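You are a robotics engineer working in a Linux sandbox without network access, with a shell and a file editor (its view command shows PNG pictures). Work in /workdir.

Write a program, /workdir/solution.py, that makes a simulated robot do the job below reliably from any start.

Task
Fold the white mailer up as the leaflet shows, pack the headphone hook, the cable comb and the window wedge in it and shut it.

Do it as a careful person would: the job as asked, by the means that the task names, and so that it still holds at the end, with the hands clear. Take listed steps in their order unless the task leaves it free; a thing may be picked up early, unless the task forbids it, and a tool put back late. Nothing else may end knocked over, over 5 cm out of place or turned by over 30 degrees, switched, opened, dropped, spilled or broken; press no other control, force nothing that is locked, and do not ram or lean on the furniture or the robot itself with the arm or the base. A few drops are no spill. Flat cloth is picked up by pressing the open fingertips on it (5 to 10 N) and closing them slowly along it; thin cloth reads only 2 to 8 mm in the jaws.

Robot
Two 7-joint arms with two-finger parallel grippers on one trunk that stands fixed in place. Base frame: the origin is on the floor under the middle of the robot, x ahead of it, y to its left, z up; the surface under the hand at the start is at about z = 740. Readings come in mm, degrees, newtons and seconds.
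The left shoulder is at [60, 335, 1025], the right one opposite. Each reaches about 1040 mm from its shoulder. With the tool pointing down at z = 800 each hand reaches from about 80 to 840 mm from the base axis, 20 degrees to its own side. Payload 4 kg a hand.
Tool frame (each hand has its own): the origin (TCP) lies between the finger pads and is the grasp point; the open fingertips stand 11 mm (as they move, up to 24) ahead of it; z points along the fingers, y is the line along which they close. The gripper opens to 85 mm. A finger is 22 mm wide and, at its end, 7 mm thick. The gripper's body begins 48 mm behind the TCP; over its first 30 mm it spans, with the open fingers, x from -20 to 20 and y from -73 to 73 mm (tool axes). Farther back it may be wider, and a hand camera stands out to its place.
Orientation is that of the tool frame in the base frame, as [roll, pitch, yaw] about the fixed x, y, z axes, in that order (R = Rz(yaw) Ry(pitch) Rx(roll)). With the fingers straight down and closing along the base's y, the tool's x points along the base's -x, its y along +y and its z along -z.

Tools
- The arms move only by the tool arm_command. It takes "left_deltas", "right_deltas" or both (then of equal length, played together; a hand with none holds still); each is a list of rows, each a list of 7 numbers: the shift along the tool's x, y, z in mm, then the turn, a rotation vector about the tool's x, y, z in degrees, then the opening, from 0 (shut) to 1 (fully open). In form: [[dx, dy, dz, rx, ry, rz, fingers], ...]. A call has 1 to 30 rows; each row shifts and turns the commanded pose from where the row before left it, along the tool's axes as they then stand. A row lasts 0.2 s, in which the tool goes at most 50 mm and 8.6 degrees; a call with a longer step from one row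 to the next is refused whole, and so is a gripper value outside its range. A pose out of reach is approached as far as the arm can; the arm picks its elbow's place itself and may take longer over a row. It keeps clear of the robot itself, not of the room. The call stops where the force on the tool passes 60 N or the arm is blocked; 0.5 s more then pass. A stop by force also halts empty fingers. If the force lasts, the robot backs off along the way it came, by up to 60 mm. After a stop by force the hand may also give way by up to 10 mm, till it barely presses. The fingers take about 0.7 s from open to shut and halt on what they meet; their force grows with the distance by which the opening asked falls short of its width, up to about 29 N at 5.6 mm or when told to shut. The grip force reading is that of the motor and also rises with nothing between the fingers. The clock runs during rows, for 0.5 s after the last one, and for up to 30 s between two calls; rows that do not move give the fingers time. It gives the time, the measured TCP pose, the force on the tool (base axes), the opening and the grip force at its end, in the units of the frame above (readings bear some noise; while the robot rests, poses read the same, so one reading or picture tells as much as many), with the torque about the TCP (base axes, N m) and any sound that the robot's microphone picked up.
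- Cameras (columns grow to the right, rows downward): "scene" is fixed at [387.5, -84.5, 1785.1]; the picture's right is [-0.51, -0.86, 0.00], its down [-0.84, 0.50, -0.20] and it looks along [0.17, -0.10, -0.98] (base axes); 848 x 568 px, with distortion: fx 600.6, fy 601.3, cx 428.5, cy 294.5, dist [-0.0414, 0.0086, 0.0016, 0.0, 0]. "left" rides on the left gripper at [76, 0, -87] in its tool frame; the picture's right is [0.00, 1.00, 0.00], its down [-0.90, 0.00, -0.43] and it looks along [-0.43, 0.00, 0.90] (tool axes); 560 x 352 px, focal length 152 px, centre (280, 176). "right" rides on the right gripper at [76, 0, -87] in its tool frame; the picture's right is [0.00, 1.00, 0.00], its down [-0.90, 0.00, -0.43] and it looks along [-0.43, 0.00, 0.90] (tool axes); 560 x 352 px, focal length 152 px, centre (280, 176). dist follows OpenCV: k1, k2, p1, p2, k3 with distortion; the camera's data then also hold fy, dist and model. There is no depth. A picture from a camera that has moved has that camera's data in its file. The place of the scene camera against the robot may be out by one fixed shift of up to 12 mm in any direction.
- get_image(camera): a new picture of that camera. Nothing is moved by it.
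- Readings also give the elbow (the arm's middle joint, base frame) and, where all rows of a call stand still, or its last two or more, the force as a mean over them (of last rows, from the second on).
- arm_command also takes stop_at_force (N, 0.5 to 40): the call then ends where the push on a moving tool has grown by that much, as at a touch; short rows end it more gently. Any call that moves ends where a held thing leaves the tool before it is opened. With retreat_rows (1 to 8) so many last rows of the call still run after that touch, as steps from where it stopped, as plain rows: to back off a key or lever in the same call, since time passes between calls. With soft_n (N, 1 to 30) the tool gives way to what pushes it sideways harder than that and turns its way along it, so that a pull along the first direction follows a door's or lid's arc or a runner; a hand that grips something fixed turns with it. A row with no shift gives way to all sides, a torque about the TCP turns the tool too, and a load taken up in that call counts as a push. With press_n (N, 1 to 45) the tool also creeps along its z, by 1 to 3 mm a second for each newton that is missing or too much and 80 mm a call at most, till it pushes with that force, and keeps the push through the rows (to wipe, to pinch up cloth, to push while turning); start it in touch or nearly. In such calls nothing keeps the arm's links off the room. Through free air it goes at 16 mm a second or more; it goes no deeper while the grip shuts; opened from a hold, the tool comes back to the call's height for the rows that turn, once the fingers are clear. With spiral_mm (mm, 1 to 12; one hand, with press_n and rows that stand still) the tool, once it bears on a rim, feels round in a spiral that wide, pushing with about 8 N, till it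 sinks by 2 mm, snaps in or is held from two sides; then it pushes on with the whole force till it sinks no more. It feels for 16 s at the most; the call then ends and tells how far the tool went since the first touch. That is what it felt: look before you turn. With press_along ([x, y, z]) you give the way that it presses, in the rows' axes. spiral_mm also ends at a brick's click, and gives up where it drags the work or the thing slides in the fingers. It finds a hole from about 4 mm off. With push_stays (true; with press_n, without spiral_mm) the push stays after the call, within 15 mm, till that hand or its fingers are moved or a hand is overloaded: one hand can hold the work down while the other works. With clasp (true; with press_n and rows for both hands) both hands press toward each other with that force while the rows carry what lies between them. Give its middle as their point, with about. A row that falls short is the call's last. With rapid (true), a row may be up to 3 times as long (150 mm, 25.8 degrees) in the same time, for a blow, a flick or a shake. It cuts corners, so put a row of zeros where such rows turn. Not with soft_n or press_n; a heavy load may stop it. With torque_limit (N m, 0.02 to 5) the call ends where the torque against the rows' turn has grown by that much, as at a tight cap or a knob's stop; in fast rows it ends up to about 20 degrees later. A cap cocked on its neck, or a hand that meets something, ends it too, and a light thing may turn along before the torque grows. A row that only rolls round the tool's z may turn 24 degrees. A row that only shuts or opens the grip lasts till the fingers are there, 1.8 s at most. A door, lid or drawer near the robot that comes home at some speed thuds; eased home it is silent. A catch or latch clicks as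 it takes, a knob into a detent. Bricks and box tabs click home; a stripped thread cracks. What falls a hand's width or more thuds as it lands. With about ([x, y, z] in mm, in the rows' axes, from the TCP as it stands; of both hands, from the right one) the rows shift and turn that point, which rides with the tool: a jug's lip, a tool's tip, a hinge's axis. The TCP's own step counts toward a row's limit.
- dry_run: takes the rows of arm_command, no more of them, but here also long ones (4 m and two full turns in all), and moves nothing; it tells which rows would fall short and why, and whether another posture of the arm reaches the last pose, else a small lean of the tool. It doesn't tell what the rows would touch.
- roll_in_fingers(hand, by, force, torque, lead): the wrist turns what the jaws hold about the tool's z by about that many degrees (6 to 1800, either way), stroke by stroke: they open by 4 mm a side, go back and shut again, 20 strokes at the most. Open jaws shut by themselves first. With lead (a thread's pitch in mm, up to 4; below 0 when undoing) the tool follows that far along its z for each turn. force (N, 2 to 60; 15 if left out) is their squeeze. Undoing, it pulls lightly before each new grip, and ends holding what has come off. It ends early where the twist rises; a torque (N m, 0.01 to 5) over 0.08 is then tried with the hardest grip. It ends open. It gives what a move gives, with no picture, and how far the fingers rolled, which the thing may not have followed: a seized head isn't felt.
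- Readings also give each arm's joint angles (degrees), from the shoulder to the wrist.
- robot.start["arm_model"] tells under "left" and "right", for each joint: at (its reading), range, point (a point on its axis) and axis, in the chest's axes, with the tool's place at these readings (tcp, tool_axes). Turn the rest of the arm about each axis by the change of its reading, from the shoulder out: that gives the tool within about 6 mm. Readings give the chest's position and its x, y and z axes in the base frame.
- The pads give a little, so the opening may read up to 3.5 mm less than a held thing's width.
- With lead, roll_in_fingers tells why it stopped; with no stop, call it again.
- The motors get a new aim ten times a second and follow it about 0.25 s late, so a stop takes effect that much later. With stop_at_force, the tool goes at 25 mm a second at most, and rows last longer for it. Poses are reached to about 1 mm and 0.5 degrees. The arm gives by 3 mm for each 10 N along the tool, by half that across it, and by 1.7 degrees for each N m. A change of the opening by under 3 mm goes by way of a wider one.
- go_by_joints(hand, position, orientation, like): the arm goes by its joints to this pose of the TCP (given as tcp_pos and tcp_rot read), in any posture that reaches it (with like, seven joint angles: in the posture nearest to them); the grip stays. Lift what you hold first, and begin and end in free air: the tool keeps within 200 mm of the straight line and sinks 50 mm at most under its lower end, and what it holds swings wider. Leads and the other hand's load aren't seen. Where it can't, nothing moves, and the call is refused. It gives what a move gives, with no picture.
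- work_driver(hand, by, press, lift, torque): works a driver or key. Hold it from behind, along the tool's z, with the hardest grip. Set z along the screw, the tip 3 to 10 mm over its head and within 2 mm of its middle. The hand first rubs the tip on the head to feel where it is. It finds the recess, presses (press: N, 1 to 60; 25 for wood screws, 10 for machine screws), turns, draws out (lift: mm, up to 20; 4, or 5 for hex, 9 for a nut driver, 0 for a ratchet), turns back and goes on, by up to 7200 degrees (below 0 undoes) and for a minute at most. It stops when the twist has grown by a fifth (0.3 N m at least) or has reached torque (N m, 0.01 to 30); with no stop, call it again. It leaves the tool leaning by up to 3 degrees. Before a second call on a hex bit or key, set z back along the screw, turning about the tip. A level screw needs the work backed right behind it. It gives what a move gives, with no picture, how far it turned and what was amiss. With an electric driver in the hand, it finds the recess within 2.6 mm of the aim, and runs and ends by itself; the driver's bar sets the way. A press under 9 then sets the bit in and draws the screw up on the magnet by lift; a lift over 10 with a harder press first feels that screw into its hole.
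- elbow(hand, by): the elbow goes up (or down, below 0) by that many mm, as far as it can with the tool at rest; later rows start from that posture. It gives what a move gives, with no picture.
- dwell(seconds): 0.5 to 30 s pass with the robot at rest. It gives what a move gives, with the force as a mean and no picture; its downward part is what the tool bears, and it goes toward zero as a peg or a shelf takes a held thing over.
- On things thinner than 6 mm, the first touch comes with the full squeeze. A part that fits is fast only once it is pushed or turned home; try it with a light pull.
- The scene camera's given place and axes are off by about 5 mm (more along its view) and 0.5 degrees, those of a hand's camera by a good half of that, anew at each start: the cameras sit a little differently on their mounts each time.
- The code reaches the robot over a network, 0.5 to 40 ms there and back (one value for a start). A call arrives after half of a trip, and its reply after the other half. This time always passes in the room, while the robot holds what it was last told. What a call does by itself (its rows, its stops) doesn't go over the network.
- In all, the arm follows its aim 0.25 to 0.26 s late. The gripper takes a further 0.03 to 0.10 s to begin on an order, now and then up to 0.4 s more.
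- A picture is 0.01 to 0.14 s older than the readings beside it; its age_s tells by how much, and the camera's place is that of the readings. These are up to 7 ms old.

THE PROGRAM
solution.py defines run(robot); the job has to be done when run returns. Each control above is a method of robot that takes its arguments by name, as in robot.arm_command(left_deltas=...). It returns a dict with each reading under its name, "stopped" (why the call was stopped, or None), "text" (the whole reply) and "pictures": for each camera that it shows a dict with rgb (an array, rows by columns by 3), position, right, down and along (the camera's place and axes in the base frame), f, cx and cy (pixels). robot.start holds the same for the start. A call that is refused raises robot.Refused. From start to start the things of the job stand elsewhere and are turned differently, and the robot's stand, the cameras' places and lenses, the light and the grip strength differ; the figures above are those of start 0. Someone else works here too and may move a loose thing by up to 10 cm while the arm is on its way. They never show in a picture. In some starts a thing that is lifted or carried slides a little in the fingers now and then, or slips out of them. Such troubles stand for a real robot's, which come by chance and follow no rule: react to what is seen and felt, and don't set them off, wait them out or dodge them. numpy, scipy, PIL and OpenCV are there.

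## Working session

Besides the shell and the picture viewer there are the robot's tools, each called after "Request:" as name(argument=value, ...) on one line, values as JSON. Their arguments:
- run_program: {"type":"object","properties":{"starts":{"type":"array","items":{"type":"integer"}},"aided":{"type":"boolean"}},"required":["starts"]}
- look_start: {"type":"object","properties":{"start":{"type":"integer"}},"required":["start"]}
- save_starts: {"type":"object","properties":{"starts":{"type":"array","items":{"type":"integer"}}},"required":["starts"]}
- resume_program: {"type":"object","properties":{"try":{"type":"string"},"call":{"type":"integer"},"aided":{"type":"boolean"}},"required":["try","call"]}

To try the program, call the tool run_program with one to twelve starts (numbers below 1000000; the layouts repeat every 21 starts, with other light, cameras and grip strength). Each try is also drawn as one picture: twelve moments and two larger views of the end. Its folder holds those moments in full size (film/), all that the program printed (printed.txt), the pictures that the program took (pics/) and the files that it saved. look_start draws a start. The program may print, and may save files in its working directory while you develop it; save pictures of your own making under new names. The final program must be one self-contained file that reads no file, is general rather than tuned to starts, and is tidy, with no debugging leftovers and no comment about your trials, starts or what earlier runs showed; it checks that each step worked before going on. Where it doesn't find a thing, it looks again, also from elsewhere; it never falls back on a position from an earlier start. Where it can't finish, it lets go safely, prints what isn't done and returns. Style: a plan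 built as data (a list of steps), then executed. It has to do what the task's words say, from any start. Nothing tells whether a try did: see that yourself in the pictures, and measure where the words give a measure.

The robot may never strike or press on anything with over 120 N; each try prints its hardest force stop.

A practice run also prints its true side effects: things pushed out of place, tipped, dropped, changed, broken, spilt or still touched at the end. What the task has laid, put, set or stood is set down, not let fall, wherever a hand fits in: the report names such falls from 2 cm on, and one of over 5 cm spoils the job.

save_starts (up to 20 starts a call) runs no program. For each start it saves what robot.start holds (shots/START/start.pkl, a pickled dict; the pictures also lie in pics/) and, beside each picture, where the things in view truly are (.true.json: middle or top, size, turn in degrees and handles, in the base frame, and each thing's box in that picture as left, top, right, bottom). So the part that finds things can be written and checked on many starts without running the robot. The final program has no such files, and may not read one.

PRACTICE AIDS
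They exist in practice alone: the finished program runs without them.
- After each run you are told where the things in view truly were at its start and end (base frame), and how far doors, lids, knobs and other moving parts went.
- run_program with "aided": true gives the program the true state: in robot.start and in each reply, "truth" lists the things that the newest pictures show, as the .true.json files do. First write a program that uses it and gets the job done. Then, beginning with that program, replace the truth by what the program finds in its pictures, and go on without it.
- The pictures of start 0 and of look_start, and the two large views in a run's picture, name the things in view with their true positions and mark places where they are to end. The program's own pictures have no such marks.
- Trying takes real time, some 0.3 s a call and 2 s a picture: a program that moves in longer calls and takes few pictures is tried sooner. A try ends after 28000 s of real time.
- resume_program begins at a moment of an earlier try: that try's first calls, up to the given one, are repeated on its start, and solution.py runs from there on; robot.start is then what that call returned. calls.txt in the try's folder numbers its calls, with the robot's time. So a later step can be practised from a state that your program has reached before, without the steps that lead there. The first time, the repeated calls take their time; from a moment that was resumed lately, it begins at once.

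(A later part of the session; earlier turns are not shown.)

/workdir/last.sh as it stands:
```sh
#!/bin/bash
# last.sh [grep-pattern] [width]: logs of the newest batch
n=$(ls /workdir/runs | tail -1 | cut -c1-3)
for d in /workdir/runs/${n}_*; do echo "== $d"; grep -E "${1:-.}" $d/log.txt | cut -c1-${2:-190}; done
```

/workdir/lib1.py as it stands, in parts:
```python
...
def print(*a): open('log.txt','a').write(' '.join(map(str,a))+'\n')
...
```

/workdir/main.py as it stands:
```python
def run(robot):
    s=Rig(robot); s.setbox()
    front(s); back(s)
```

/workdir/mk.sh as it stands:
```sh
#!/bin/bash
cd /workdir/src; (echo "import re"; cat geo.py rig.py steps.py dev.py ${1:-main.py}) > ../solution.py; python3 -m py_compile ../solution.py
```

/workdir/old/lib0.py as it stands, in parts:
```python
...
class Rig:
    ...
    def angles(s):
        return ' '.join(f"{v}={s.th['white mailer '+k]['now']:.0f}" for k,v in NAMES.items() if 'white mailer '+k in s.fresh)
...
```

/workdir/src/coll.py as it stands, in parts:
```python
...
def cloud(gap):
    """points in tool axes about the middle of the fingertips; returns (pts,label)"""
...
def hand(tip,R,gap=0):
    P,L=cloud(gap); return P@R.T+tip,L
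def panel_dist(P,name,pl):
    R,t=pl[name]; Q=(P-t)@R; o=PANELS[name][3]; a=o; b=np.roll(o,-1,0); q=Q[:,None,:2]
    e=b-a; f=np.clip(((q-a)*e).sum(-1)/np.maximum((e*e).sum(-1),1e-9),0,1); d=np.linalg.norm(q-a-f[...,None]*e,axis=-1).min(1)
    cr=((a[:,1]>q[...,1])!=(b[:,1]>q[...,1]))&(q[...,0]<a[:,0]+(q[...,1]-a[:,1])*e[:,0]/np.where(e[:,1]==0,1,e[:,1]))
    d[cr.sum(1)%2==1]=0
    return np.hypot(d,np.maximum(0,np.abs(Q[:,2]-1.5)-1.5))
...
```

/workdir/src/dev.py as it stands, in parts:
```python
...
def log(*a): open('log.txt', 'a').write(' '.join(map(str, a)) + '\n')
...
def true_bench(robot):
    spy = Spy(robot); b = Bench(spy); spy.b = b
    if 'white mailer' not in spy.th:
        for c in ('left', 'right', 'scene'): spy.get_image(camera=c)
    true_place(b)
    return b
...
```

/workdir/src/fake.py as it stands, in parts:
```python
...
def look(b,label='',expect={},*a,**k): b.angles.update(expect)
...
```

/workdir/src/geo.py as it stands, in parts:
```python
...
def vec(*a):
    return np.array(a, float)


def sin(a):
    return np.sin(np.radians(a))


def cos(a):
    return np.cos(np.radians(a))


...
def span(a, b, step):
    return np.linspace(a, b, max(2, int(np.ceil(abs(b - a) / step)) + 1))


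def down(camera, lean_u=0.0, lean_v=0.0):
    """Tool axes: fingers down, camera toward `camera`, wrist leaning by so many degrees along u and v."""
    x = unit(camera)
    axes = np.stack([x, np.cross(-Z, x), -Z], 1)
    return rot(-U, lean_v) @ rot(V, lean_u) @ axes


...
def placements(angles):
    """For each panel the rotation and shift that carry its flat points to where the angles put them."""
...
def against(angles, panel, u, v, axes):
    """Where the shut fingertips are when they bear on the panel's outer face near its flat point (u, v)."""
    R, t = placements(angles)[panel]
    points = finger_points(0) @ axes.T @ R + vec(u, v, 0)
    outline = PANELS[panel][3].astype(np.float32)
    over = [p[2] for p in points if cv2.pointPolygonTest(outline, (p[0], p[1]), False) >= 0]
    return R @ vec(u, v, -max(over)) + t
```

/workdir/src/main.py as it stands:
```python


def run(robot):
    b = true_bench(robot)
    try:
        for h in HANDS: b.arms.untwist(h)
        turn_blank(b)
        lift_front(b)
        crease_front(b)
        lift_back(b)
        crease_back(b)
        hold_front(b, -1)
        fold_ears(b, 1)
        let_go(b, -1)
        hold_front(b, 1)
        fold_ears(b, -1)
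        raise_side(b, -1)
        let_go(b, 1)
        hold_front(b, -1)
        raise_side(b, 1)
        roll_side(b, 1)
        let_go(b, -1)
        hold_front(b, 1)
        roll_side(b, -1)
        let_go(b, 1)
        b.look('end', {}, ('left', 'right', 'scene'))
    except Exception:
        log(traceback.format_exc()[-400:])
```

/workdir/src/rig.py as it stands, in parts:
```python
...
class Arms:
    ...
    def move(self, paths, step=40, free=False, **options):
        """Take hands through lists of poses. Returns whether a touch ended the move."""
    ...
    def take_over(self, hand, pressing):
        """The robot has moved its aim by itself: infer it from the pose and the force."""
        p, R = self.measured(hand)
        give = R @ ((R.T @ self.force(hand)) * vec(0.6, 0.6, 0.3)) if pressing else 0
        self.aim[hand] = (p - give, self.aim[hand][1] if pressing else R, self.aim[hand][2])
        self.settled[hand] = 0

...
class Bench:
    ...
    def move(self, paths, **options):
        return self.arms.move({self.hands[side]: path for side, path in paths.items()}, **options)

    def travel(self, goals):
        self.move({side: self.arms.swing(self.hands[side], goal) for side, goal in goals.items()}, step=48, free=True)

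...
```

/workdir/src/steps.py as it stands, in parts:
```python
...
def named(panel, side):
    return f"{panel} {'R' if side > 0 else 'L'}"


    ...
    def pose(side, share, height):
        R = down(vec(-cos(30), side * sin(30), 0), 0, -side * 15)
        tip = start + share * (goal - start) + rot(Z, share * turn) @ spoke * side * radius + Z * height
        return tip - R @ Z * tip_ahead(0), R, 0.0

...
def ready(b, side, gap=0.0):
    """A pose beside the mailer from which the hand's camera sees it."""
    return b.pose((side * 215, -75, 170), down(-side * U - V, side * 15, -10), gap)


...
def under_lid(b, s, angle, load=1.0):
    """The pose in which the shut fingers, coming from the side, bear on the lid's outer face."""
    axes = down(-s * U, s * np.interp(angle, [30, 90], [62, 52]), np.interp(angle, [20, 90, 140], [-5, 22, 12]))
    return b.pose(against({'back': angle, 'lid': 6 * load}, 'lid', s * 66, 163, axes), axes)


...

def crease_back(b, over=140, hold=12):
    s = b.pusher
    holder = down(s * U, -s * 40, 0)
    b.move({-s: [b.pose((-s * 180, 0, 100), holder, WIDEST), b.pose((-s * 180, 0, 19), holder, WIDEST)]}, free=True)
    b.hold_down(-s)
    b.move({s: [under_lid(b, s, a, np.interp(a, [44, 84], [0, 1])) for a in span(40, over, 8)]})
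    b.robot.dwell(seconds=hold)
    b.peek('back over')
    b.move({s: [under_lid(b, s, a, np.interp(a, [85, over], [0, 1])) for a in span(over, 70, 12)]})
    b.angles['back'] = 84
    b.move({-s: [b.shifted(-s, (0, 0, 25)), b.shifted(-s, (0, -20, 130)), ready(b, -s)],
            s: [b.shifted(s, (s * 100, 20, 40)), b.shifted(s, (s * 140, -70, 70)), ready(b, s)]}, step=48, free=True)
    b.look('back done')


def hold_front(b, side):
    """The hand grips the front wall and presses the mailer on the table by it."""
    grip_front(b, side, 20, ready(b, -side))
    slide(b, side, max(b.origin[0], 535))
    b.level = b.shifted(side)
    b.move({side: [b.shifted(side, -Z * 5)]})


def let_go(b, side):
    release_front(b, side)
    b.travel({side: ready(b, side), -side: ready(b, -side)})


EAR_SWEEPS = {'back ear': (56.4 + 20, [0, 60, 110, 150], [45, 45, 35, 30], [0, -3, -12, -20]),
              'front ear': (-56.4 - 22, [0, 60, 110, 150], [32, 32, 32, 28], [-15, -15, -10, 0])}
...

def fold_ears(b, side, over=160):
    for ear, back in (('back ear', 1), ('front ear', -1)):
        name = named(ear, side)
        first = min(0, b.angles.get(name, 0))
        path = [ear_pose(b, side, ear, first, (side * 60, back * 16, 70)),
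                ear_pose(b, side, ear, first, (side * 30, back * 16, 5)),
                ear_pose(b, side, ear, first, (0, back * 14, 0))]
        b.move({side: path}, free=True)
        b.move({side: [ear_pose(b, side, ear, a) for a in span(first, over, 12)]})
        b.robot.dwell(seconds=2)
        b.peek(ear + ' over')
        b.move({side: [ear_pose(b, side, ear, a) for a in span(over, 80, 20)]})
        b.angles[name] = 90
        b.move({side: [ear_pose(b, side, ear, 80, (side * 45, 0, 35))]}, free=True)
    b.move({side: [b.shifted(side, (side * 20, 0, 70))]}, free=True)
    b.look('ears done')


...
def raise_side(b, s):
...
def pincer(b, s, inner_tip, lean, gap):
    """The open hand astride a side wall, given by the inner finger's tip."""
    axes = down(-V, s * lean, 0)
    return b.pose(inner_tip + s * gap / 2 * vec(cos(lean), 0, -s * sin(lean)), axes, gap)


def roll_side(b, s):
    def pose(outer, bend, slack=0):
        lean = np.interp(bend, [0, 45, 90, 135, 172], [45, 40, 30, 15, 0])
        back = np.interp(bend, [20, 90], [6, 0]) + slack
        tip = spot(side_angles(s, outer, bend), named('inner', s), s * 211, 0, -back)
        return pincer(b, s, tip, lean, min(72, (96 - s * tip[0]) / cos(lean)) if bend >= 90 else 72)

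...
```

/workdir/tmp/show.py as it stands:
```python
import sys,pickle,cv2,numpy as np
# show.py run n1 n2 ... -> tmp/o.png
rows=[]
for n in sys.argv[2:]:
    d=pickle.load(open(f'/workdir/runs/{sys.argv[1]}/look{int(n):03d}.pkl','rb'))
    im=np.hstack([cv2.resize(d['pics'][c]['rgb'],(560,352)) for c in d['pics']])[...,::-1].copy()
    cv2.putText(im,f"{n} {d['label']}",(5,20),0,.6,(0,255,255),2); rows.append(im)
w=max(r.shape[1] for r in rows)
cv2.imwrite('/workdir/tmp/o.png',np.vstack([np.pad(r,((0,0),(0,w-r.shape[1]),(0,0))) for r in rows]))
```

```bash
cd /workdir
python3 - <<'EOF'
s=open('/workdir/src/steps.py').read()
s=s.replace("def crease_back(b, over=140, hold=12):","def crease_back(b, over=158, hold=8):")
s=s.replace("EAR_SWEEPS = {", '''def lean_back_wall(b, s):
    """Tip the back wall outward as far as it stays by itself, so that the lid's wings are out of the hand's way."""
    axes = down(-V, s * 25, -28)
    b.move({s: [b.pose((s * 80, 10, 120), axes), b.pose((s * 62, 36, 43), axes)]}, free=True)
    b.move({s: [b.pose((s * 62, 62, 42), axes)]}, step=8)
    b.move({s: [b.pose((s * 66, 36, 48), axes), b.pose((s * 110, 10, 110), axes), b.pose((s * 190, 40, 110), axes)]}, free=True)
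    b.angles['back'] = 68


def right_back_wall(b, s):
    """Push the back wall upright by the lid."""
    first = under_lid(b, s, 52, 0)
    outside = (first[0] + b.axes @ vec(s * 110, 0, 45), *first[1:])
    b.travel({s: outside})
    b.move({s: [first]}, free=True)
    b.move({s: [under_lid(b, s, a, 0.5) for a in span(60, 93, 8)]})
    b.move({s: [under_lid(b, s, 75, 0), outside, ready(b, s)]}, step=48, free=True)
    b.angles['back'] = 88
    b.look('back upright')


EAR_SWEEPS = {''')
s=s.replace("axes = down(-V, s * lean, 0)\n    return b.pose(inner_tip","axes = down(-V, s * lean, -8)\n    return b.pose(inner_tip")
open('/workdir/src/steps.py','w').write(s)
EOF
cat > src/m2.py <<'EOF'


def run(robot):
    b = true_bench(robot)
    try:
        b.arms.take_over('right', False); b.arms.take_over('left', True)
        b.angles.update({'front': 90, 'back': 84, 'back ear R': -11, 'back ear L': -11})
        lean_back_wall(b, 1)
        fold_ears(b, 1)
        let_go(b, -1)
        hold_front(b, 1)
        fold_ears(b, -1)
        raise_side(b, -1)
        let_go(b, 1)
        hold_front(b, -1)
        raise_side(b, 1)
        right_back_wall(b, 1)
        roll_side(b, 1)
        b.look('end', {}, ('left', 'right', 'scene'))
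    except Exception:
        log(traceback.format_exc()[-400:])
EOF
./mk.sh m2.py
```

```text
(no output)
```

Request:
resume_program(try="028_start14", call=72, aided=true)

```text
start 14: the program ran to its end; ended at 242 s after 111 calls; force stops 0; side effects: od mailer front is still touched; picture: runs/031_start14/film.png
truly, at the start (base frame, mm): white mailer middle [574.0, -22.0, 741.0], turned -93.0 degrees; headphone hook middle [887.0, -226.0, 748.0], turned 110.0 degrees; white mailer inside top [578.0, -23.0, 743.0], turned -93.0 degrees; cable comb middle [852.0, 176.0, 748.0], turned -141.0 degrees; window wedge middle [709.0, -256.0, 748.0], turned -105.0 degrees; white mailer right inner wall middle [564.0, -216.0, 741.0], turned to 0.0 degrees (shut 90.0, open 0.0); white mailer right wall top middle [566.0, -182.0, 741.0], turned to 0.0 degrees (shut 90.0, open 0.0); white mailer left inner wall middle [585.0, 171.0, 741.0], turned to 0.0 degrees (shut 90.0, open 0.0); white mailer left wall top middle [583.0, 137.0, 741.0], turned to 0.0 degrees (shut 90.0, open 0.0); white mailer left front ear middle [494.0, 97.0, 741.0], turned to -0.0 degrees (shut 90.0, open 0.0); white mailer left outer wall middle [581.0, 102.0, 741.0], turned to -0.0 degrees (shut 90.0, open 0.0); white mailer right outer wall middle [567.0, -147.0, 741.0], turned to -0.0 degrees (shut 90.0, open 0.0); white mailer right front ear middle [481.0, -132.0, 741.0], turned to -0.0 degrees (shut 90.0, open 0.0); white mailer right back ear middle [655.0, -142.0, 741.0], turned to 0.0 degrees (shut 90.0, open 0.0); white mailer left back ear middle [667.0, 88.0, 741.0], turned to 0.0 degrees (shut 90.0, open 0.0); white mailer front wall middle [487.0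, -18.0, 741.0], turned to -0.0 degrees (shut 90.0, open 0.0)
truly, at the end (base frame, mm): white mailer middle [568.0, -13.0, 742.0], turned -90.0 degrees; headphone hook middle [887.0, -226.0, 748.0], turned 110.0 degrees; white mailer inside top [572.0, -13.0, 743.0], turned -90.0 degrees; cable comb middle [852.0, 176.0, 748.0], turned -141.0 degrees; window wedge middle [709.0, -256.0, 748.0], turned -105.0 degrees; white mailer left front ear middle [536.0, 76.0, 772.0], turned to 92.3 degrees (shut 90.0, open 0.0); white mailer front wall middle [511.0, -14.0, 773.0], turned to 89.5 degrees (shut 90.0, open 0.0); white mailer left outer wall middle [567.0, 102.0, 765.0], turned to 46.8 degrees (shut 90.0, open 0.0); white mailer left wall top middle [567.0, 126.0, 790.0], turned to 1.2 degrees (shut 90.0, open 0.0); white mailer left back ear middle [613.0, 79.0, 779.0], turned to 86.8 degrees (shut 90.0, open 0.0); white mailer left inner wall middle [567.0, 148.0, 816.0], turned to 1.3 degrees (shut 90.0, open 0.0); white mailer back wall middle [637.0, -13.0, 771.0], turned to 67.1 degrees (shut 90.0, open 0.0); white mailer right front ear middle [537.0, -104.0, 772.0], turned to 89.1 degrees (shut 90.0, open 0.0); white mailer left lid wing middle [640.0, 79.0, 858.0], turned to 66.1 degrees (shut 90.0, open 0.0); white mailer lid middle [662.0, -12.0, 853.0], turned to 9.9 degrees (shut 90.0, open 0.0); white mailer right outer wall middle [569.0, -125.0, 767.0], turned to 53.0 degrees (shut 90.0, open 0.0)
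truly, parts that move: white mailer right inner wall turns from 90 (shut) to 0 (open) degrees: 0 at the start, 0 to 80.3 on the way, 74.7 at the end; white mailer right wall top turns from 90 (shut) to 0 (open) degrees: 0 at the start, -0.7 to 56.5 on the way, 46.2 at the end; white mailer left inner wall turns from 90 (shut) to 0 (open) degrees: 0 at the start, 0 to 12.9 on the way, 1.3 at the end; white mailer left wall top turns from 90 (shut) to 0 (open) degrees: 0 at the start, 0 to 15 on the way, 1.2 at the end; white mailer left front ear turns from 90 (shut) to 0 (open) degrees: -0 at the start, -1 to 164.3 on the way, 92.3 at the end; white mailer left outer wall turns from 90 (shut) to 0 (open) degrees: -0 at the start, -0 to 90.5 on the way, 46.8 at the end; white mailer right outer wall turns from 90 (shut) to 0 (open) degrees: -0 at the start, -0.2 to 90.4 on the way, 53 at the end; white mailer right front ear turns from 90 (shut) to 0 (open) degrees: -0 at the start, -0.7 to 159.4 on the way, 89.1 at the end
```

```bash
cd /workdir; ./last.sh 'LOOK|roll_side|right_back|Error|ound' 180
```

```text
== /workdir/runs/031_start14
8 LOOK back ear over F=90 B=72 L=10 beR=153 wR=68 | [565.0, -10.0, 742.0] -89.0 0  ?beL (44s)
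15 LOOK front ear over F=90 B=72 beL=-11 feR=159 beR=86 wR=50 | [564.0, -12.0, 741.0] -90.0 0  ? (75s)
20 LOOK ears done F=90 B=72 beL=-11 feR=89 beR=86 wR=50 | [564.0, -12.0, 741.0] -90.0 0  ? (87s)
27 LOOK slid F=90 B=72 L=10 feR=89 beR=86 wR=50 | [564.0, -14.0, 741.0] -90.0 0  ?beL (103s)
33 LOOK back ear over F=90 B=74 L=9 beL=155 wL=73 feR=89 beR=86 | [566.0, -15.0, 741.0] -91.0 0  ?wR (127s)
40 LOOK front ear over F=90 B=74 feL=164 beL=87 wL=48 feR=89 beR=86 | [566.0, -14.0, 741.0] -91.0 0  ?L,wR (159s)
45 LOOK ears done F=90 B=74 feL=93 wL=48 feR=89 beR=85 wR=50 | [566.0, -14.0, 741.0] -91.0 0  ?L,beL (171s)
50 LOOK raised F=90 B=74 feL=93 feR=89 beR=85 oR=8 tR=2 wR=50 | [565.0, -16.0, 761.0] -90.0 11  ?L,beL,wL (189s)
56 LOOK side up F=90 feL=93 beL=92 oL=90 tL=15 iL=13 wL=118 feR=89 beR=85 | [566.0, -14.0, 742.0] -90.0 0  ?B,L,wR (217s)
60 LOOK side done F=90 B=68 L=9 feL=93 feR=89 beR=85 wR=50 | [566.0, -14.0, 741.0] -90.0 0  ?beL,oL,wL (230s)
67 LOOK slid F=90 B=69 L=9 feL=93 beL=87 oL=48 wL=66 feR=89 beR=85 | [566.0, -13.0, 742.0] -90.0 0  ?wR (244s)
73 LOOK raised F=88 B=70 feL=92 beL=87 oL=47 wL=66 feR=89 | [566.0, -11.0, 761.0] -90.0 11  ?L,beR,wR (263s)
79 LOOK side up F=90 feL=92 beL=87 oL=47 feR=90 beR=91 oR=90 tR=15 iR=13 wR=116 | [567.0, -13.0, 742.0] -89.0 0  ?B,L,wL (289s)
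83 LOOK side done F=90 B=67 L=8 feL=92 beL=87 oL=47 wL=66 feR=89 | [567.0, -13.0, 741.0] -89.0 0  ?beR,oR,wR (305s)
84 right_back_w t=209 |+ [175.8 142.5 114. ] e[-0.3 -0.7 0.1] F[ 0.5 0.3 -0.2] g0
85 right_back_w t=210 |+ [ 65.8 144.6 68.1] e[-0.2 1.5 -0.7] F[ 0.7 0.7 -0.7] g0
86 right_back_w t=212 |+ [ 66.1 57.5 107.8] e[ 0.1 -1.3 -1. ] F[-0.5 0.5 0. ] g0
87 right_back_w t=215 |+ [214.6 -74. 169.8] e[-0.5 0.9 -0.1] F[-0.2 -0.4 1.2] g0
89 LOOK back upright F=90 B=90 L=11 feL=92 beL=87 oL=47 wL=66 feR=89 | [567.0, -13.0, 742.0] -90.0 0  ?beR,oR,wR (328s)
90 roll_side t=217 |+ [253.6 1.8 94.5] e[0.1 1.9 0.2] F[-0.5 0.6 0.1] g72
91 roll_side t=218 |+ [214.2 -0.2 48.6] e[ 0.7 -0.1 -0.6] F[-0.6 -1. 0.2] g72
92 roll_side t=222 |+ [68.1 -0.6 54.1] e[-0.1 -0.4 1.1] F[ 2.3 -0.3 3.3] g73
94 LOOK flat on top F=90 feL=92 beL=87 oL=47 feR=91 beR=96 oR=90 tR=45 iR=20 wR=66 | [569.0, -9.0, 741.0] -89.0 0  ?B,L,wL (349s)
95 roll_side t=225 |+ [71.9 -0.3 33.4] e[-4.1 0.2 5.2] F[ 1.7 -1.4 2.9] g64 stopped in row 7 (right hand): the held thing left the tool; the commanded pose is now the measured one
96 roll_side t=225 |+ [72.7 -0.2 30.5] e[-3.4 0.4 2.1] F[-3.8 -0.3 5.8] g65
98 LOOK half down F=90 B=67 feL=92 oL=47 feR=89 beR=87 oR=86 tR=55 iR=51 wR=66 | [568.0, -13.0, 742.0] -90.0 0  ?L,beL,wL (359s)
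99 roll_side t=227 |+ [85.3 -1.4 25.9] e[-5.1 -0.5 2. ] F[-6.3 -0.6 5.2] g67
101 LOOK down F=89 B=67 feL=92 oL=47 feR=89 beR=88 oR=87 tR=46 iR=75 wR=66 | [567.0, -16.0, 742.0] -90.0 0  ?L,beL,wL (364s)
102 roll_side t=233 |+ [85.4 -1.7 25.1] e[-5. -0.8 1.7] F[-6.5 -0.6 3.7] g66
104 LOOK squeezed F=89 B=66 feL=92 oL=47 feR=89 beR=88 oR=88 tR=44 iR=80 wR=66 | [567.0, -16.0, 742.0] -90.0 0  ?L,beL,wL (378s)
105 roll_side t=240 |+ [81.9 -1.2 29.1] e[-8.5 -0.4 6.1] F[-0.5 0.1 3.5] g64
106 roll_side t=242 |+ [216.8 -75.5 169.3] e[ 1.8 -0.4 -0.6] F[ 0.9 -0.9 -0.7] g0
108 LOOK rolled F=90 B=67 L=10 feL=92 beL=87 oL=47 wL=66 feR=89 oR=53 | [568.0, -13.0, 742.0] -90.0 0  ?beR,tR,iR,wR (400s)
111 LOOK end F=90 B=67 L=10 feL=92 beL=87 oL=47 wL=66 feR=89 oR=53 | [568.0, -13.0, 742.0] -90.0 0  ?beR,tR,iR,wR (403s)
```

```bash
cd /workdir; cat src/coll.py src/fake.py src/kin.py
```

```text
"""offline clearance model (development only)"""
from geo import *
from scipy.spatial import cKDTree
def boxpts(x,y,d,st=4):
    g=[np.linspace(a,b,max(2,int(abs(b-a)/st)+1)) for a,b in (x,y,d)]
    P=np.stack(np.meshgrid(*g,indexing='ij'),-1)
    m=np.zeros(P.shape[:3],bool); m[[0,-1]]=1; m[:,[0,-1]]=1; m[:,:,[0,-1]]=1
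    return P[m]
_c={}
def cloud(gap):
    """points in tool axes about the middle of the fingertips; returns (pts,label)"""
    gap=round(gap)
    if gap in _c: return _c[gap]
    h=gap/2; k=tip_ahead(0)-tip_ahead(gap); parts=[]
    kn=62+11*min(1,gap/60)
    for s in (1,-1):
        parts.append(('pad',boxpts((-11,11),(s*h,s*(h+6.5)),(0,19),3)))
        for d in np.arange(20,96-k,3):
            y=np.interp(d,[20,47,56,85-k*1.5,95-k],[h+14,h+31,max(h+32,38.5),kn,kn-8]); x=11 if d<40 else 19.5
            parts.append(('link',boxpts((-x,x),(s*(h if d<45 else max(0,h-(d-45)*1.2)),s*y),(d,d+.01))))
    parts.append(('palm',boxpts((-19.5,19.5),(-20,20),(72-k,88-k))))
    a=np.radians(np.arange(0,360,8))
    for d in np.arange(88,330,6):
        r=39 if d<160 else 46
        parts.append(('base',np.stack([r*np.cos(a),(r+3*(d<120))*np.sin(a),a*0+d-k],1)))
    parts.append(('cam',boxpts((61,100),(-22,22),(100-k,135-k))))
    parts.append(('cam',boxpts((30,75),(-46,46),(170-k,215-k),6)))
    P=np.concatenate([p for _,p in parts])*[1,1,-1]; L=np.concatenate([[n]*len(p) for n,p in parts])
    _c[gap]=(P,L); return _c[gap]
def hand(tip,R,gap=0):
    P,L=cloud(gap); return P@R.T+tip,L
def panel_dist(P,name,pl):
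    R,t=pl[name]; Q=(P-t)@R; o=PANELS[name][3]; a=o; b=np.roll(o,-1,0); q=Q[:,None,:2]
    e=b-a; f=np.clip(((q-a)*e).sum(-1)/np.maximum((e*e).sum(-1),1e-9),0,1); d=np.linalg.norm(q-a-f[...,None]*e,axis=-1).min(1)
    cr=((a[:,1]>q[...,1])!=(b[:,1]>q[...,1]))&(q[...,0]<a[:,0]+(q[...,1]-a[:,1])*e[:,0]/np.where(e[:,1]==0,1,e[:,1]))
    d[cr.sum(1)%2==1]=0
    return np.hypot(d,np.maximum(0,np.abs(Q[:,2]-1.5)-1.5))
def clear(ang,tip,R,gap=0,other=None,lim=12,skip=()):
    P,L=hand(tip,R,gap); pl=placements(ang); out=[]
    for n in PANELS:
        d=panel_dist(P,n,pl)
        for part in ('pad','link','palm','base','cam'):
            if (n,part) in skip or n in skip: continue
            m=d[L==part].min()
            if m<lim: out.append(f'{n}/{part}:{m:.0f}')
    i=np.argmin(np.where(L=='pad',99,P[:,2]))
    if P[i,2]<lim: out.append(f'table/{L[i]}:{P[i,2]:.0f}')
    if other is not None:
        Q,M=hand(*other); d,j=cKDTree(Q).query(P); i=d.argmin(); out.append(f'HAND {L[i]}-{M[j[i]]}:{d[i]:.0f}')
    return ' '.join(out)
"""offline stand-in: runs solution.py's motions on the arm model; reports reach, joint margins, hand/arm clearance"""
import sys,json,pickle,importlib.util,os
from kin import *
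import coll
from scipy.spatial import cKDTree
spec=importlib.util.spec_from_file_location('sol','/workdir/solution.py'); sol=importlib.util.module_from_spec(spec); spec.loader.exec_module(sol)
def segd(a,b,c,d):
    P=np.linspace(a,b,12); Q=np.linspace(c,d,12); return np.linalg.norm(P[:,None]-Q[None],axis=-1).min()
class Fake:
    Refused=Exception
    def __init__(s,i,hands=False):
        s.start=pickle.load(open(f'/workdir/shots/{i}/start.pkl','rb')); s.k={h:Kin(s.start,h) for h in sol.HANDS}; th={}
        for c in ['scene','left','right']:
            for t in json.load(open(f'/workdir/shots/{i}/pics/000_{c}.true.json'))['things']: th[t['name']]=t
        s.start['truth']=list(th.values()); s.c={h:list(s.k[h].fk(s.k[h].q)[:2])+[85.] for h in s.k}; s.t=0; s.rep={}; s.hands=hands
        s.start.update(s.reply())
    def reply(s,stopped=None):
        r=dict(stopped=stopped,text=stopped or '',time_s=s.t)
        for h,(p,R,g) in s.c.items():
            r.update({h+'_tcp_pos':list(p),h+'_tcp_rot':list(Rot.from_matrix(R).as_euler('xyz',degrees=True)),h+'_gripper_width':g,h+'_contact_force':[0,0,0],h+'_joint angles':list(s.k[h].q),h+'_grasp_force':0,h+'_torque':[0,0,0]})
        return r
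    def note(s,key,val,info=''):
        f=sys._getframe(1)
        while f.f_back and f.f_back.f_code.co_name!='run': f=f.f_back
        d=s.rep.setdefault(f.f_code.co_name,{})
        if key not in d or val<d[key][0]: d[key]=(val,f'{info}@{f.f_lineno}')
    def arm_command(s,**kw):
        rows={h:kw[h+'_deltas'] for h in s.k if kw.get(h+'_deltas')}; n=len(next(iter(rows.values()))); stop=None
        if 'stop_at_force' in kw: n=max(1,int(n*.55)); stop='stopped in row: as much'
        for i in range(n):
            for h in rows:
                r=rows[h][i]; p,R,g=s.c[h]; p=p+R@r[:3]; R=R@Rot.from_rotvec(r[3:6],degrees=True).as_matrix(); s.c[h]=[p,R,r[6]*85]
                e=s.k[h].go(p,R); m=s.k[h].margin()
                s.note('short',-(e[0]+e[1]*3),h[0]); s.note('joint',m.min(),f'{h[0]}{m.argmin()+1}')
            if i%3==0 or i==n-1:
                PL,PR=[s.k[h].fk(s.k[h].q)[2] for h in ('left','right')]
                s.note('arms',min(segd(PL[a],PL[a+2],PR[b],PR[b+2]) for a in (1,3) for b in (1,3))-100)
                s.note('low',min(PL[3,2],PL[5,2],PR[3,2],PR[5,2])-740-50)
                if 0:
                    C=[coll.hand(p+R[:,2]*tip_ahead(g),R,g)[0][::3] for p,R,g in s.c.values()]
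                    s.note('hands',cKDTree(C[0]).query(C[1],distance_upper_bound=60)[0].min())
        s.t+=n*.2+.5
        return s.reply(stop)
    def dwell(s,seconds): s.t+=seconds; return s.reply()
    def go_by_joints(s,hand,position,orientation,like):
        k=s.k[hand]; k.q=np.array(like,float); R=Rot.from_euler('xyz',orientation,degrees=True).as_matrix(); k.go(np.array(position),R,60); s.c[hand][:2]=np.array(position),R; return s.reply()
def look(b,label='',expect={},*a,**k): b.angles.update(expect)
sol.Bench.look=look; sol.Bench.peek=lambda *a:None
_move=sol.Bench.move
def move(b,paths,**o):
    f=b.robot.r
    if f.hands:
        fr=sys._getframe(1)
        while fr.f_code.co_name in('travel','push','hold_down'): fr=fr.f_back
        rows=b.arms.cut_into_rows({b.hands[k]:v for k,v in paths.items()},15); best=(99,''); pl=sol.placements(b.angles); hb=(99,''); n=len(next(iter(rows.values())))
        for i in range(n):
            C={}
            for h in sol.HANDS:
                p,R,g=rows[h][i] if h in rows else b.arms.aim[h]
                P,L=coll.hand(b.axes.T@(p+R[:,2]*tip_ahead(g)-b.origin),b.axes.T@R,g); C[h]=P,L=P[::2],L[::2]
                if h in rows and o.get('free') and i>=min(2,n-1):
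                    for nm in sol.PANELS:
                        d=coll.panel_dist(P[P[:,2]<250],nm,pl) if (P[:,2]<250).any() else np.array([99]); j=d.argmin()
                        if d[j]<best[0]: best=(d[j],f'{h[0]}:{L[P[:,2]<250][j]}/{nm} {i}/{n}')
            d,j=cKDTree(C['left'][0]).query(C['right'][0],distance_upper_bound=40); k=d.argmin()
            if d[k]<hb[0]: hb=(d[k],f"{C['left'][1][j[k]]}-{C['right'][1][k]} {i}/{n}")
        if best[0]<5 or hb[0]<18: print(f'   {fr.f_code.co_name}@{fr.f_lineno}',f'card {best[0]:.0f} {best[1]}' if best[0]<5 else '',f'HANDS {hb[0]:.0f} {hb[1]}' if hb[0]<18 else '')
    return _move(b,paths,**o)
sol.Bench.move=move
def log(*a):
    if 'Traceback' in str(a) or 'Error' in str(a): print(*a)
sol.log=log
def one(i):
    f=Fake(i,hands=i==9 and 'C' in os.environ); sol.run(f); o=f'{i} t={f.t:.0f} '
    lim=dict(short=-1,joint=6,arms=20,hands=25,low=40)
    for fn,d in f.rep.items():
        x=[f'{k}={v:.0f}({w})' for k,(v,w) in d.items() if v<lim[k]]
        if x: o+=f' [{fn}: '+' '.join(x)+']'
    return o
if __name__=='__main__':
    from multiprocessing import Pool
    for o in Pool(2).imap(one,[int(a) for a in sys.argv[1:]] or range(21)): print(o,flush=True)
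"""offline arm model: follows tool poses with least joint motion and reports joint margins"""
from geo import *
import pickle
class Kin:
    def __init__(s,start,hand):
        m=start['arm_model'][hand]; s.at=np.array(m['at']); s.rng=np.array(m['range']); c=vec(0,0,1024.8)
        s.pt=np.array(m['point'])+c; s.ax=np.array(m['axis']); s.tcp=np.array(m['tcp'])+c; s.R=np.array(m['tool_axes']).T; s.q=s.at.copy()
    def fk(s,q):
        R=np.eye(3); t=np.zeros(3); P=[];A=[]
        for i in range(7):
            P.append(R@s.pt[i]+t); A.append(R@s.ax[i]); T=rot(s.ax[i],q[i]-s.at[i]); t=t+R@(s.pt[i]-T@s.pt[i]); R=R@T
        return R@s.tcp+t,R@s.R,np.array(P),np.array(A)
    def go(s,p,R,it=12):
        for _ in range(it):
            x,Q,P,A=s.fk(s.q); e=np.r_[(p-x)/300,Rot.from_matrix(R@Q.T).as_rotvec()]
            if np.abs(e).max()<5e-4: break
            J=np.vstack([np.cross(A,x-P).T/300,A.T]); mid=s.rng.mean(1); half=np.diff(s.rng)[:,0]/2
            near=np.clip((np.abs(s.q-mid)-(half-15))/15,0,1)*np.sign(s.q-mid)
            Ji=J.T@np.linalg.inv(J@J.T+1e-4*np.eye(6)); dq=Ji@e-(np.eye(7)-Ji@J)@near*0.03
            dq*=min(1,0.2/np.abs(dq).max()); s.q=np.clip(s.q+np.degrees(dq),*s.rng.T)
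        x,Q,P,A=s.fk(s.q); s.P=P
        return np.linalg.norm(p-x),np.degrees(Rot.from_matrix(R@Q.T).magnitude())
    def margin(s):
        m=np.minimum(s.q-s.rng[:,0],s.rng[:,1]-s.q); m[3]=min(m[3],(s.q[3]-15)); return m
if __name__=='__main__':
    st=pickle.load(open('../shots/9/start.pkl','rb')); d=pickle.load(open('../runs/017_start9/look020.pkl','rb'))['reply']
    for h in ('left','right'):
        k=Kin(st,h); x,Q,P,A=k.fk(np.array(d[h+'_joint angles'])); print(x,d[h+'_tcp_pos'],Rot.from_matrix(Q).as_euler('xyz',degrees=True),d[h+'_tcp_rot'])
        p0,R0=k.fk(k.q)[:2]; p1=np.array(d[h+'_tcp_pos']); R1=Rot.from_euler('xyz',d[h+'_tcp_rot'],degrees=True).as_matrix()
        rv=Rot.from_matrix(R0.T@R1).as_rotvec()
        if h=='left': rv=rv*(1 if True else -1)
        for f in np.linspace(0,1,30): e=k.go(p0+f*(p1-p0),R0@Rot.from_rotvec(f*rv).as_matrix())
        print(e,k.q.round(0),d[h+'_joint angles'])
```

```bash
cd /workdir; python3 tmp/show.py 031_start14 8 89 94 98
```

```text
(no output)
```

View /workdir/tmp/o.png

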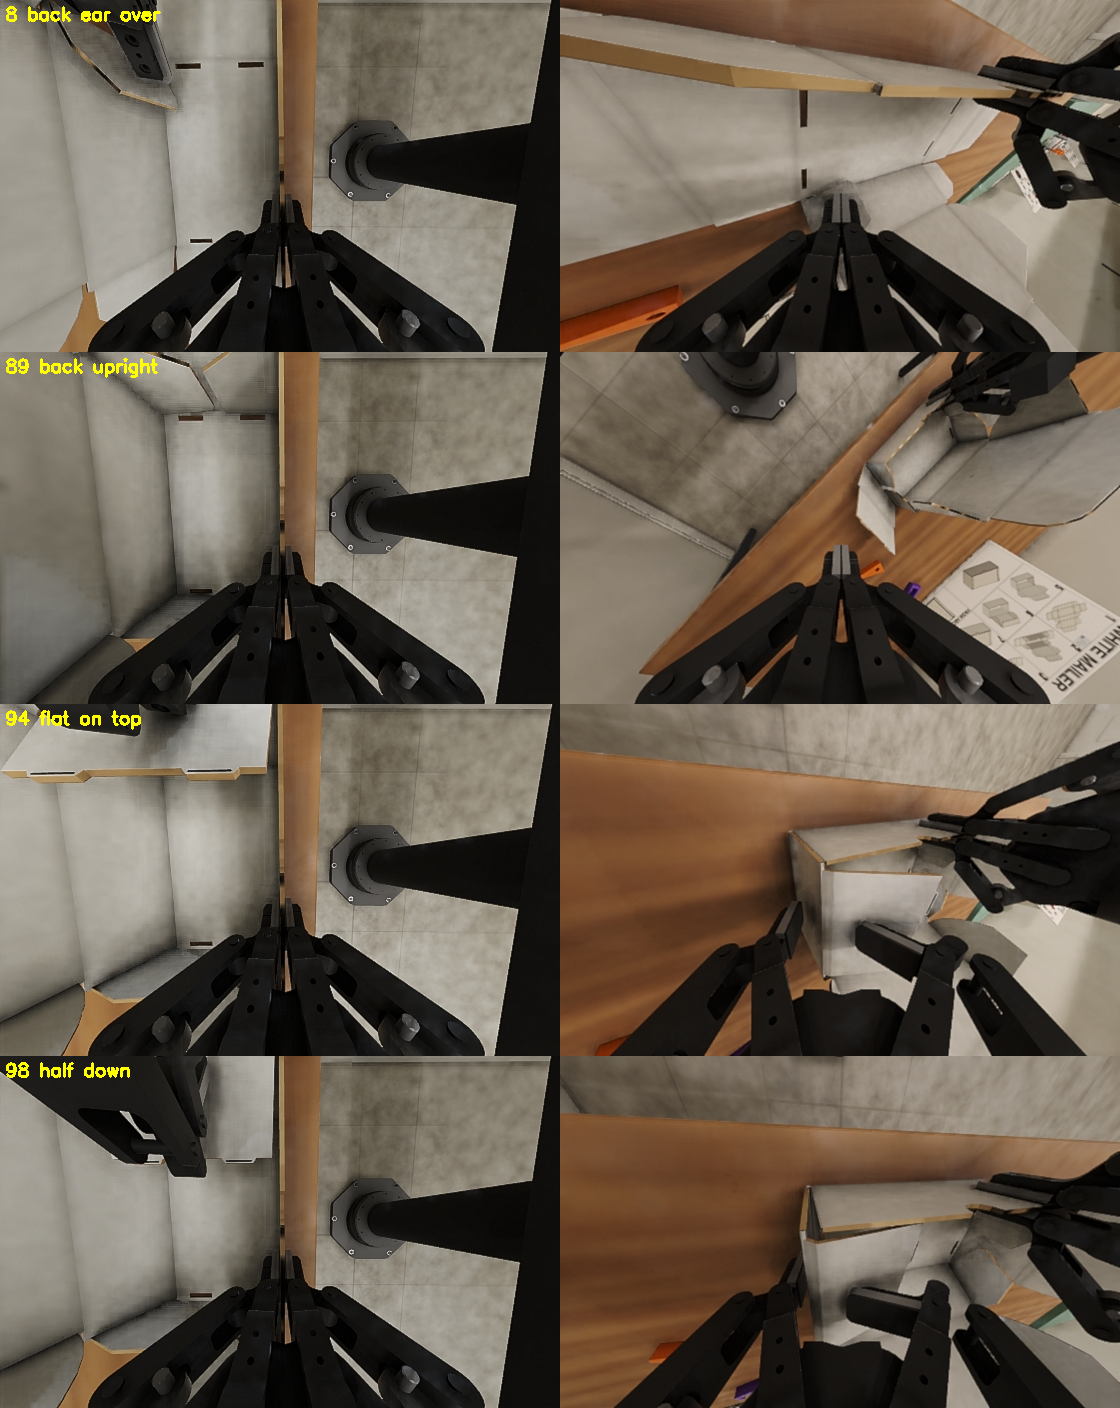

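```bash
cd /workdir/src; cat > t1.py <<'EOF'
from coll import *
import itertools
hold=hand(vec(-42,-56.4,26),down(U,-20),0)[0]; T=cKDTree(hold)
P0,L0=cloud(0); P0,L0=P0[::3],L0[::3]; keep=P0[:,2]>-260; P0,L0=P0[keep],L0[keep]
def score(a,psi,lu,lv,h=16):
    R=down(-V*cos(psi)-U*sin(psi),lu,lv); worst=(99,'')
    base={'front':90,'back':70,'lid':8,'back ear R':a}
    tip=against(base,'back ear R',90+np.interp(a,[0,60],[42,38]),56.4+h,R); P=P0@R.T+tip; nonpad=L0!='pad'
    pl=placements({**base,'back':74,'lid':12,'wing R':8})
    for n in ('wing R','lid','tuck'):
        d=panel_dist(P,n,pl); worst=min(worst,(d.min(),n+'/'+L0[d.argmin()]))
    pl=placements(base)
    for n in ('front','front ear R'):
        d=panel_dist(P,n,pl); worst=min(worst,(d.min()+4,n+'/'+L0[d.argmin()]))
    d=panel_dist(P[nonpad],'back ear R',pl); worst=min(worst,(d.min()*3+6,'ear'))
    worst=min(worst,(P[nonpad,2].min(),'table'),((P[:,2].min()-3)*4,'floor'),(T.query(P,distance_upper_bound=50)[0].min()-8,'holder'))
    return worst
if __name__=='__main__':
  for a in (-11,20,50,80,110,135,160):
    r=sorted(((score(a,*c),c) for c in itertools.product((-15,15,45,75,90),(25,35,45,55,62),(-40,-28,-16,-4,8))),reverse=True)
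    print(a,' | '.join(f'{c} {s[0]:.0f} {s[1]}' for s,c in r[:7]))
EOF
OMP_NUM_THREADS=1 python3 t1.py
```

```text
-11 (15, 25, 8) -2 floor | (15, 35, 8) -4 floor | (-15, 35, 8) -7 floor | (15, 45, 8) -7 floor | (15, 55, 8) -9 floor | (45, 25, 8) -10 floor | (15, 45, -4) -11 floor
20 (45, 45, 8) 19 table | (75, 55, 8) 19 table | (90, 55, -4) 17 ear | (90, 62, -4) 16 table | (75, 55, -4) 16 table | (75, 62, 8) 16 table | (90, 62, 8) 16 table
50 (90, 45, -16) 26 ear | (90, 55, -4) 26 table | (75, 55, 8) 24 wing R/cam | (75, 55, -4) 23 table | (90, 62, -4) 23 table | (75, 62, 8) 23 table | (90, 45, -28) 23 table
80 (15, 45, -16) 29 wing R/link | (15, 45, -28) 29 table | (45, 45, -28) 28 wing R/link | (90, 62, -4) 28 table | (45, 35, -28) 27 ear | (-15, 55, -4) 25 table | (75, 62, 8) 24 wing R/link
110 (-15, 35, -16) 27 wing R/base | (-15, 35, -28) 26 front ear R/cam | (15, 35, -28) 26 front ear R/base | (-15, 45, -16) 26 wing R/base | (45, 45, -28) 26 front ear R/link | (15, 35, -16) 25 wing R/base | (-15, 25, -28) 24 ear
135 (-15, 25, -16) 24 wing R/base | (15, 25, -16) 24 wing R/base | (45, 45, -28) 24 front ear R/link | (15, 25, -28) 23 front ear R/cam | (15, 55, -16) 21 front ear R/cam | (15, 35, -16) 20 wing R/base | (-15, 55, -16) 20 front ear R/cam
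160 (45, 35, -28) 19 lid/link | (45, 25, -28) 18 holder | (45, 45, -28) 17 wing R/link | (15, 25, -16) 16 wing R/base | (-15, 25, -16) 15 wing R/link | (45, 25, -40) 14 front/cam | (15, 25, -40) 13 front ear R/cam
```

```bash
cd /workdir/src; cat > t2.py <<'EOF'
from t1 import *
for a in (-11,0):
    r=sorted(((score(a,*c,34),c) for c in itertools.product((15,45,75,90),(35,45,55,62),(-16,-4,8,20))),reverse=True)
    print(a,' | '.join(f'{c} {s[0]:.0f} {s[1]}' for s,c in r[:7]))
st=[0,40,80,160]
for a in (-11,0,20,40,60,80,100,120,140,160):
    c=[np.interp(a,st,x) for x in ([75,70,45,45],[53,53,45,37],[8,0,-26,-28],[34,26,20,18])]
    print(a,np.round(c),score(a,*c))
EOF
OMP_NUM_THREADS=1 python3 t2.py
```

```text
-11 (15, 55, 20) 19 table | (90, 55, 20) 19 ear | (90, 62, 20) 19 ear | (75, 45, 20) 18 ear | (90, 45, 20) 17 ear | (75, 62, 20) 17 ear | (90, 35, 20) 17 ear
0 (75, 62, 20) 24 ear | (90, 62, 20) 23 table | (90, 55, 20) 23 ear | (15, 55, 20) 23 table | (15, 45, 20) 23 ear | (45, 55, 20) 22 ear | (90, 45, 20) 22 ear
-11 [75. 53.  8. 34.] (np.float64(9.814064048582365), 'ear')
0 [75. 53.  8. 34.] (np.float64(17.209704817241775), 'ear')
20 [72. 53.  4. 30.] (np.float64(19.255180875605607), 'ear')
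40 [70. 53.  0. 26.] (np.float64(26.475005192811157), 'wing R/link')
60 [ 58.  49. -13.  23.] (np.float64(16.83790075075937), 'wing R/link')
80 [ 45.  45. -26.  20.] (np.float64(23.579116374683583), 'wing R/link')
100 [ 45.  43. -26.  20.] (np.float64(28.03269013340621), 'wing R/link')
120 [ 45.  41. -27.  19.] (np.float64(21.46392672268969), 'front ear R/link')
140 [ 45.  39. -28.  18.] (np.float64(21.41682524777037), 'front ear R/link')
160 [ 45.  37. -28.  18.] (np.float64(18.08897938897239), 'lid/link')
```

```bash
cd /workdir; python3 - <<'EOF'
s=open('/workdir/src/steps.py').read()
a=s.index("EAR_SWEEPS = {"); z=s.index("def fold_ears")
s=s[:a]+'''# For each ear, by its angle: the height of the push, the camera's turn toward the middle, the lean along u and v.
EAR_SWEEPS = {'back ear': ([0, 45, 80, 160], [34, 26, 20, 18], [80, 80, 45, 45], [55, 53, 45, 37], [12, -6, -26, -28]),
              'front ear': ([0, 60, 110, 150], [22, 22, 22, 22], [17, 6, 0, 0], [32, 32, 32, 28], [-15, -15, -10, 0])}


def ear_pose(b, side, ear, angle, shift=(0, 0, 0)):
    height, turn, lean_u, lean_v = (np.interp(angle, EAR_SWEEPS[ear][0], row) for row in EAR_SWEEPS[ear][1:])
    axes = down(-V * cos(turn) - side * U * sin(turn), side * lean_u, lean_v)
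    name, v = named(ear, side), (56.4 + height) * (1 if ear == 'back ear' else -1)
    tip = against({**b.angles, name: angle}, name, side * (90 + np.interp(angle, [0, 60], [42, 38])), v, axes)
    return b.pose(tip + vec(*shift), axes)


'''+s[z:]
s=s.replace("b.pose((s * 110, 10, 110), axes), b.pose((s * 190, 40, 110), axes)]","b.pose((s * 110, 0, 110), axes), b.pose((s * 215, 10, 110), axes)]")
s=s.replace("(side * 60, back * 16, 70)","(side * 75, back * 10, 60)")
open('/workdir/src/steps.py','w').write(s)
m=open('/workdir/src/main.py').read()
m=m.replace("        fold_ears(b, 1)\n","        lean_back_wall(b, 1)\n        fold_ears(b, 1)\n").replace("        roll_side(b, 1)\n","        right_back_wall(b, 1)\n        roll_side(b, 1)\n")
open('/workdir/src/main.py','w').write(m)
EOF
sed -i "s/    b.angles\['back'\] = 84/    b.angles.update(back=84, lid=11)/; s/    b.angles\['back'\] = 68/    b.angles['back'] = 70/" src/steps.py
./mk.sh; cd src; C=1 OMP_NUM_THREADS=1 python3 -u fake.py 9 14; cd ..; ./mk.sh m2.py
```

```text
   right_back_wall@478 card 0 r:link/wing R 7/8 
   right_back_wall@480 card 0 r:link/wing R 2/27 
   roll_side@570  HANDS 8 cam-link 3/17
   roll_side@570  HANDS 8 link-cam 2/17
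9 t=238 
14 t=235  [roll_side: joint=0(l7@558)]
```

```bash
cd /workdir; sed -i 's/first = under_lid(b, s, 52, 0)/first = under_lid(b, s, 46, 0)/; s/\[under_lid(b, s, 75, 0), outside, ready(b, s)\]/[under_lid(b, s, 64, 0), outside, ready(b, s)]/' src/steps.py; ./mk.sh m2.py
```

```text
(no output)
```

Request:
resume_program(try="028_start14", call=72, aided=true)

```text
start 14: the program ran to its end; ended at 245 s after 111 calls; force stops 0; side effects: od mailer front is still touched; picture: runs/032_start14/film.png
truly, at the start (base frame, mm): white mailer middle [574.0, -22.0, 741.0], turned -93.0 degrees; headphone hook middle [887.0, -226.0, 748.0], turned 110.0 degrees; white mailer inside top [578.0, -23.0, 743.0], turned -93.0 degrees; cable comb middle [852.0, 176.0, 748.0], turned -141.0 degrees; window wedge middle [709.0, -256.0, 748.0], turned -105.0 degrees; white mailer right inner wall middle [564.0, -216.0, 741.0], turned to 0.0 degrees (shut 90.0, open 0.0); white mailer right wall top middle [566.0, -182.0, 741.0], turned to 0.0 degrees (shut 90.0, open 0.0); white mailer left inner wall middle [585.0, 171.0, 741.0], turned to 0.0 degrees (shut 90.0, open 0.0); white mailer left wall top middle [583.0, 137.0, 741.0], turned to 0.0 degrees (shut 90.0, open 0.0); white mailer left front ear middle [494.0, 97.0, 741.0], turned to -0.0 degrees (shut 90.0, open 0.0); white mailer left outer wall middle [581.0, 102.0, 741.0], turned to -0.0 degrees (shut 90.0, open 0.0); white mailer right outer wall middle [567.0, -147.0, 741.0], turned to -0.0 degrees (shut 90.0, open 0.0); white mailer right front ear middle [481.0, -132.0, 741.0], turned to -0.0 degrees (shut 90.0, open 0.0); white mailer right back ear middle [655.0, -142.0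, 741.0], turned to 0.0 degrees (shut 90.0, open 0.0); white mailer left back ear middle [667.0, 88.0, 741.0], turned to 0.0 degrees (shut 90.0, open 0.0); white mailer front wall middle [487.0, -18.0, 741.0], turned to -0.0 degrees (shut 90.0, open 0.0)
truly, at the end (base frame, mm): white mailer middle [564.0, -15.0, 741.0], turned -90.0 degrees; headphone hook middle [887.0, -226.0, 748.0], turned 110.0 degrees; white mailer inside top [568.0, -15.0, 743.0], turned -90.0 degrees; cable comb middle [852.0, 176.0, 748.0], turned -141.0 degrees; window wedge middle [709.0, -256.0, 748.0], turned -105.0 degrees; white mailer front wall middle [507.0, -15.0, 773.0], turned to 89.5 degrees (shut 90.0, open 0.0); white mailer left front ear middle [507.0, 100.0, 772.0], turned to -1.0 degrees (shut 90.0, open 0.0); white mailer left outer wall middle [564.0, 110.0, 742.0], turned to 0.6 degrees (shut 90.0, open 0.0); white mailer back wall middle [626.0, -15.0, 773.0], turned to 80.7 degrees (shut 90.0, open 0.0); white mailer left wall top middle [564.0, 144.0, 744.0], turned to 31.2 degrees (shut 90.0, open 0.0); white mailer left back ear middle [622.0, 100.0, 772.0], turned to 8.0 degrees (shut 90.0, open 0.0); white mailer right front ear middle [533.0, -107.0, 772.0], turned to 85.3 degrees (shut 90.0, open 0.0); white mailer lid middle [630.0, -15.0, 859.0], turned to 10.7 degrees (shut 90.0, open 0.0); white mailer left lid wing middle [628.0, 90.0, 859.0], turned to 4.5 degrees (shut 90.0, open 0.0); white mailer left inner wall middle [564.0, 174.0, 762.0], turned to -0.6 degrees (shut 90.0, open 0.0); white mailer right inner wall middle [564.0, -200.0, 779.0], turned to 10.0 degrees (shut 90.0, open 0.0)
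truly, parts that move: white mailer right inner wall turns from 90 (shut) to 0 (open) degrees: 0 at the start, 0 to 11.8 on the way, 10 at the end; white mailer right wall top turns from 90 (shut) to 0 (open) degrees: 0 at the start, -0.7 to 15.1 on the way, 10.6 at the end; white mailer left inner wall turns from 90 (shut) to 0 (open) degrees: 0 at the start, -0.6 to 9.3 on the way, -0.6 at the end; white mailer left wall top turns from 90 (shut) to 0 (open) degrees: 0 at the start, 0 to 33.1 on the way, 31.2 at the end; white mailer left front ear turns from 90 (shut) to 0 (open) degrees: -0 at the start, -1.1 to -0 on the way, -1 at the end; white mailer left outer wall turns from 90 (shut) to 0 (open) degrees: -0 at the start, -4 to 2.6 on the way, 0.6 at the end; white mailer right outer wall turns from 90 (shut) to 0 (open) degrees: -0 at the start, -7 to 90.4 on the way, 15.4 at the end; white mailer right front ear turns from 90 (shut) to 0 (open) degrees: -0 at the start, -0.7 to 150.3 on the way, 85.3 at the end
```

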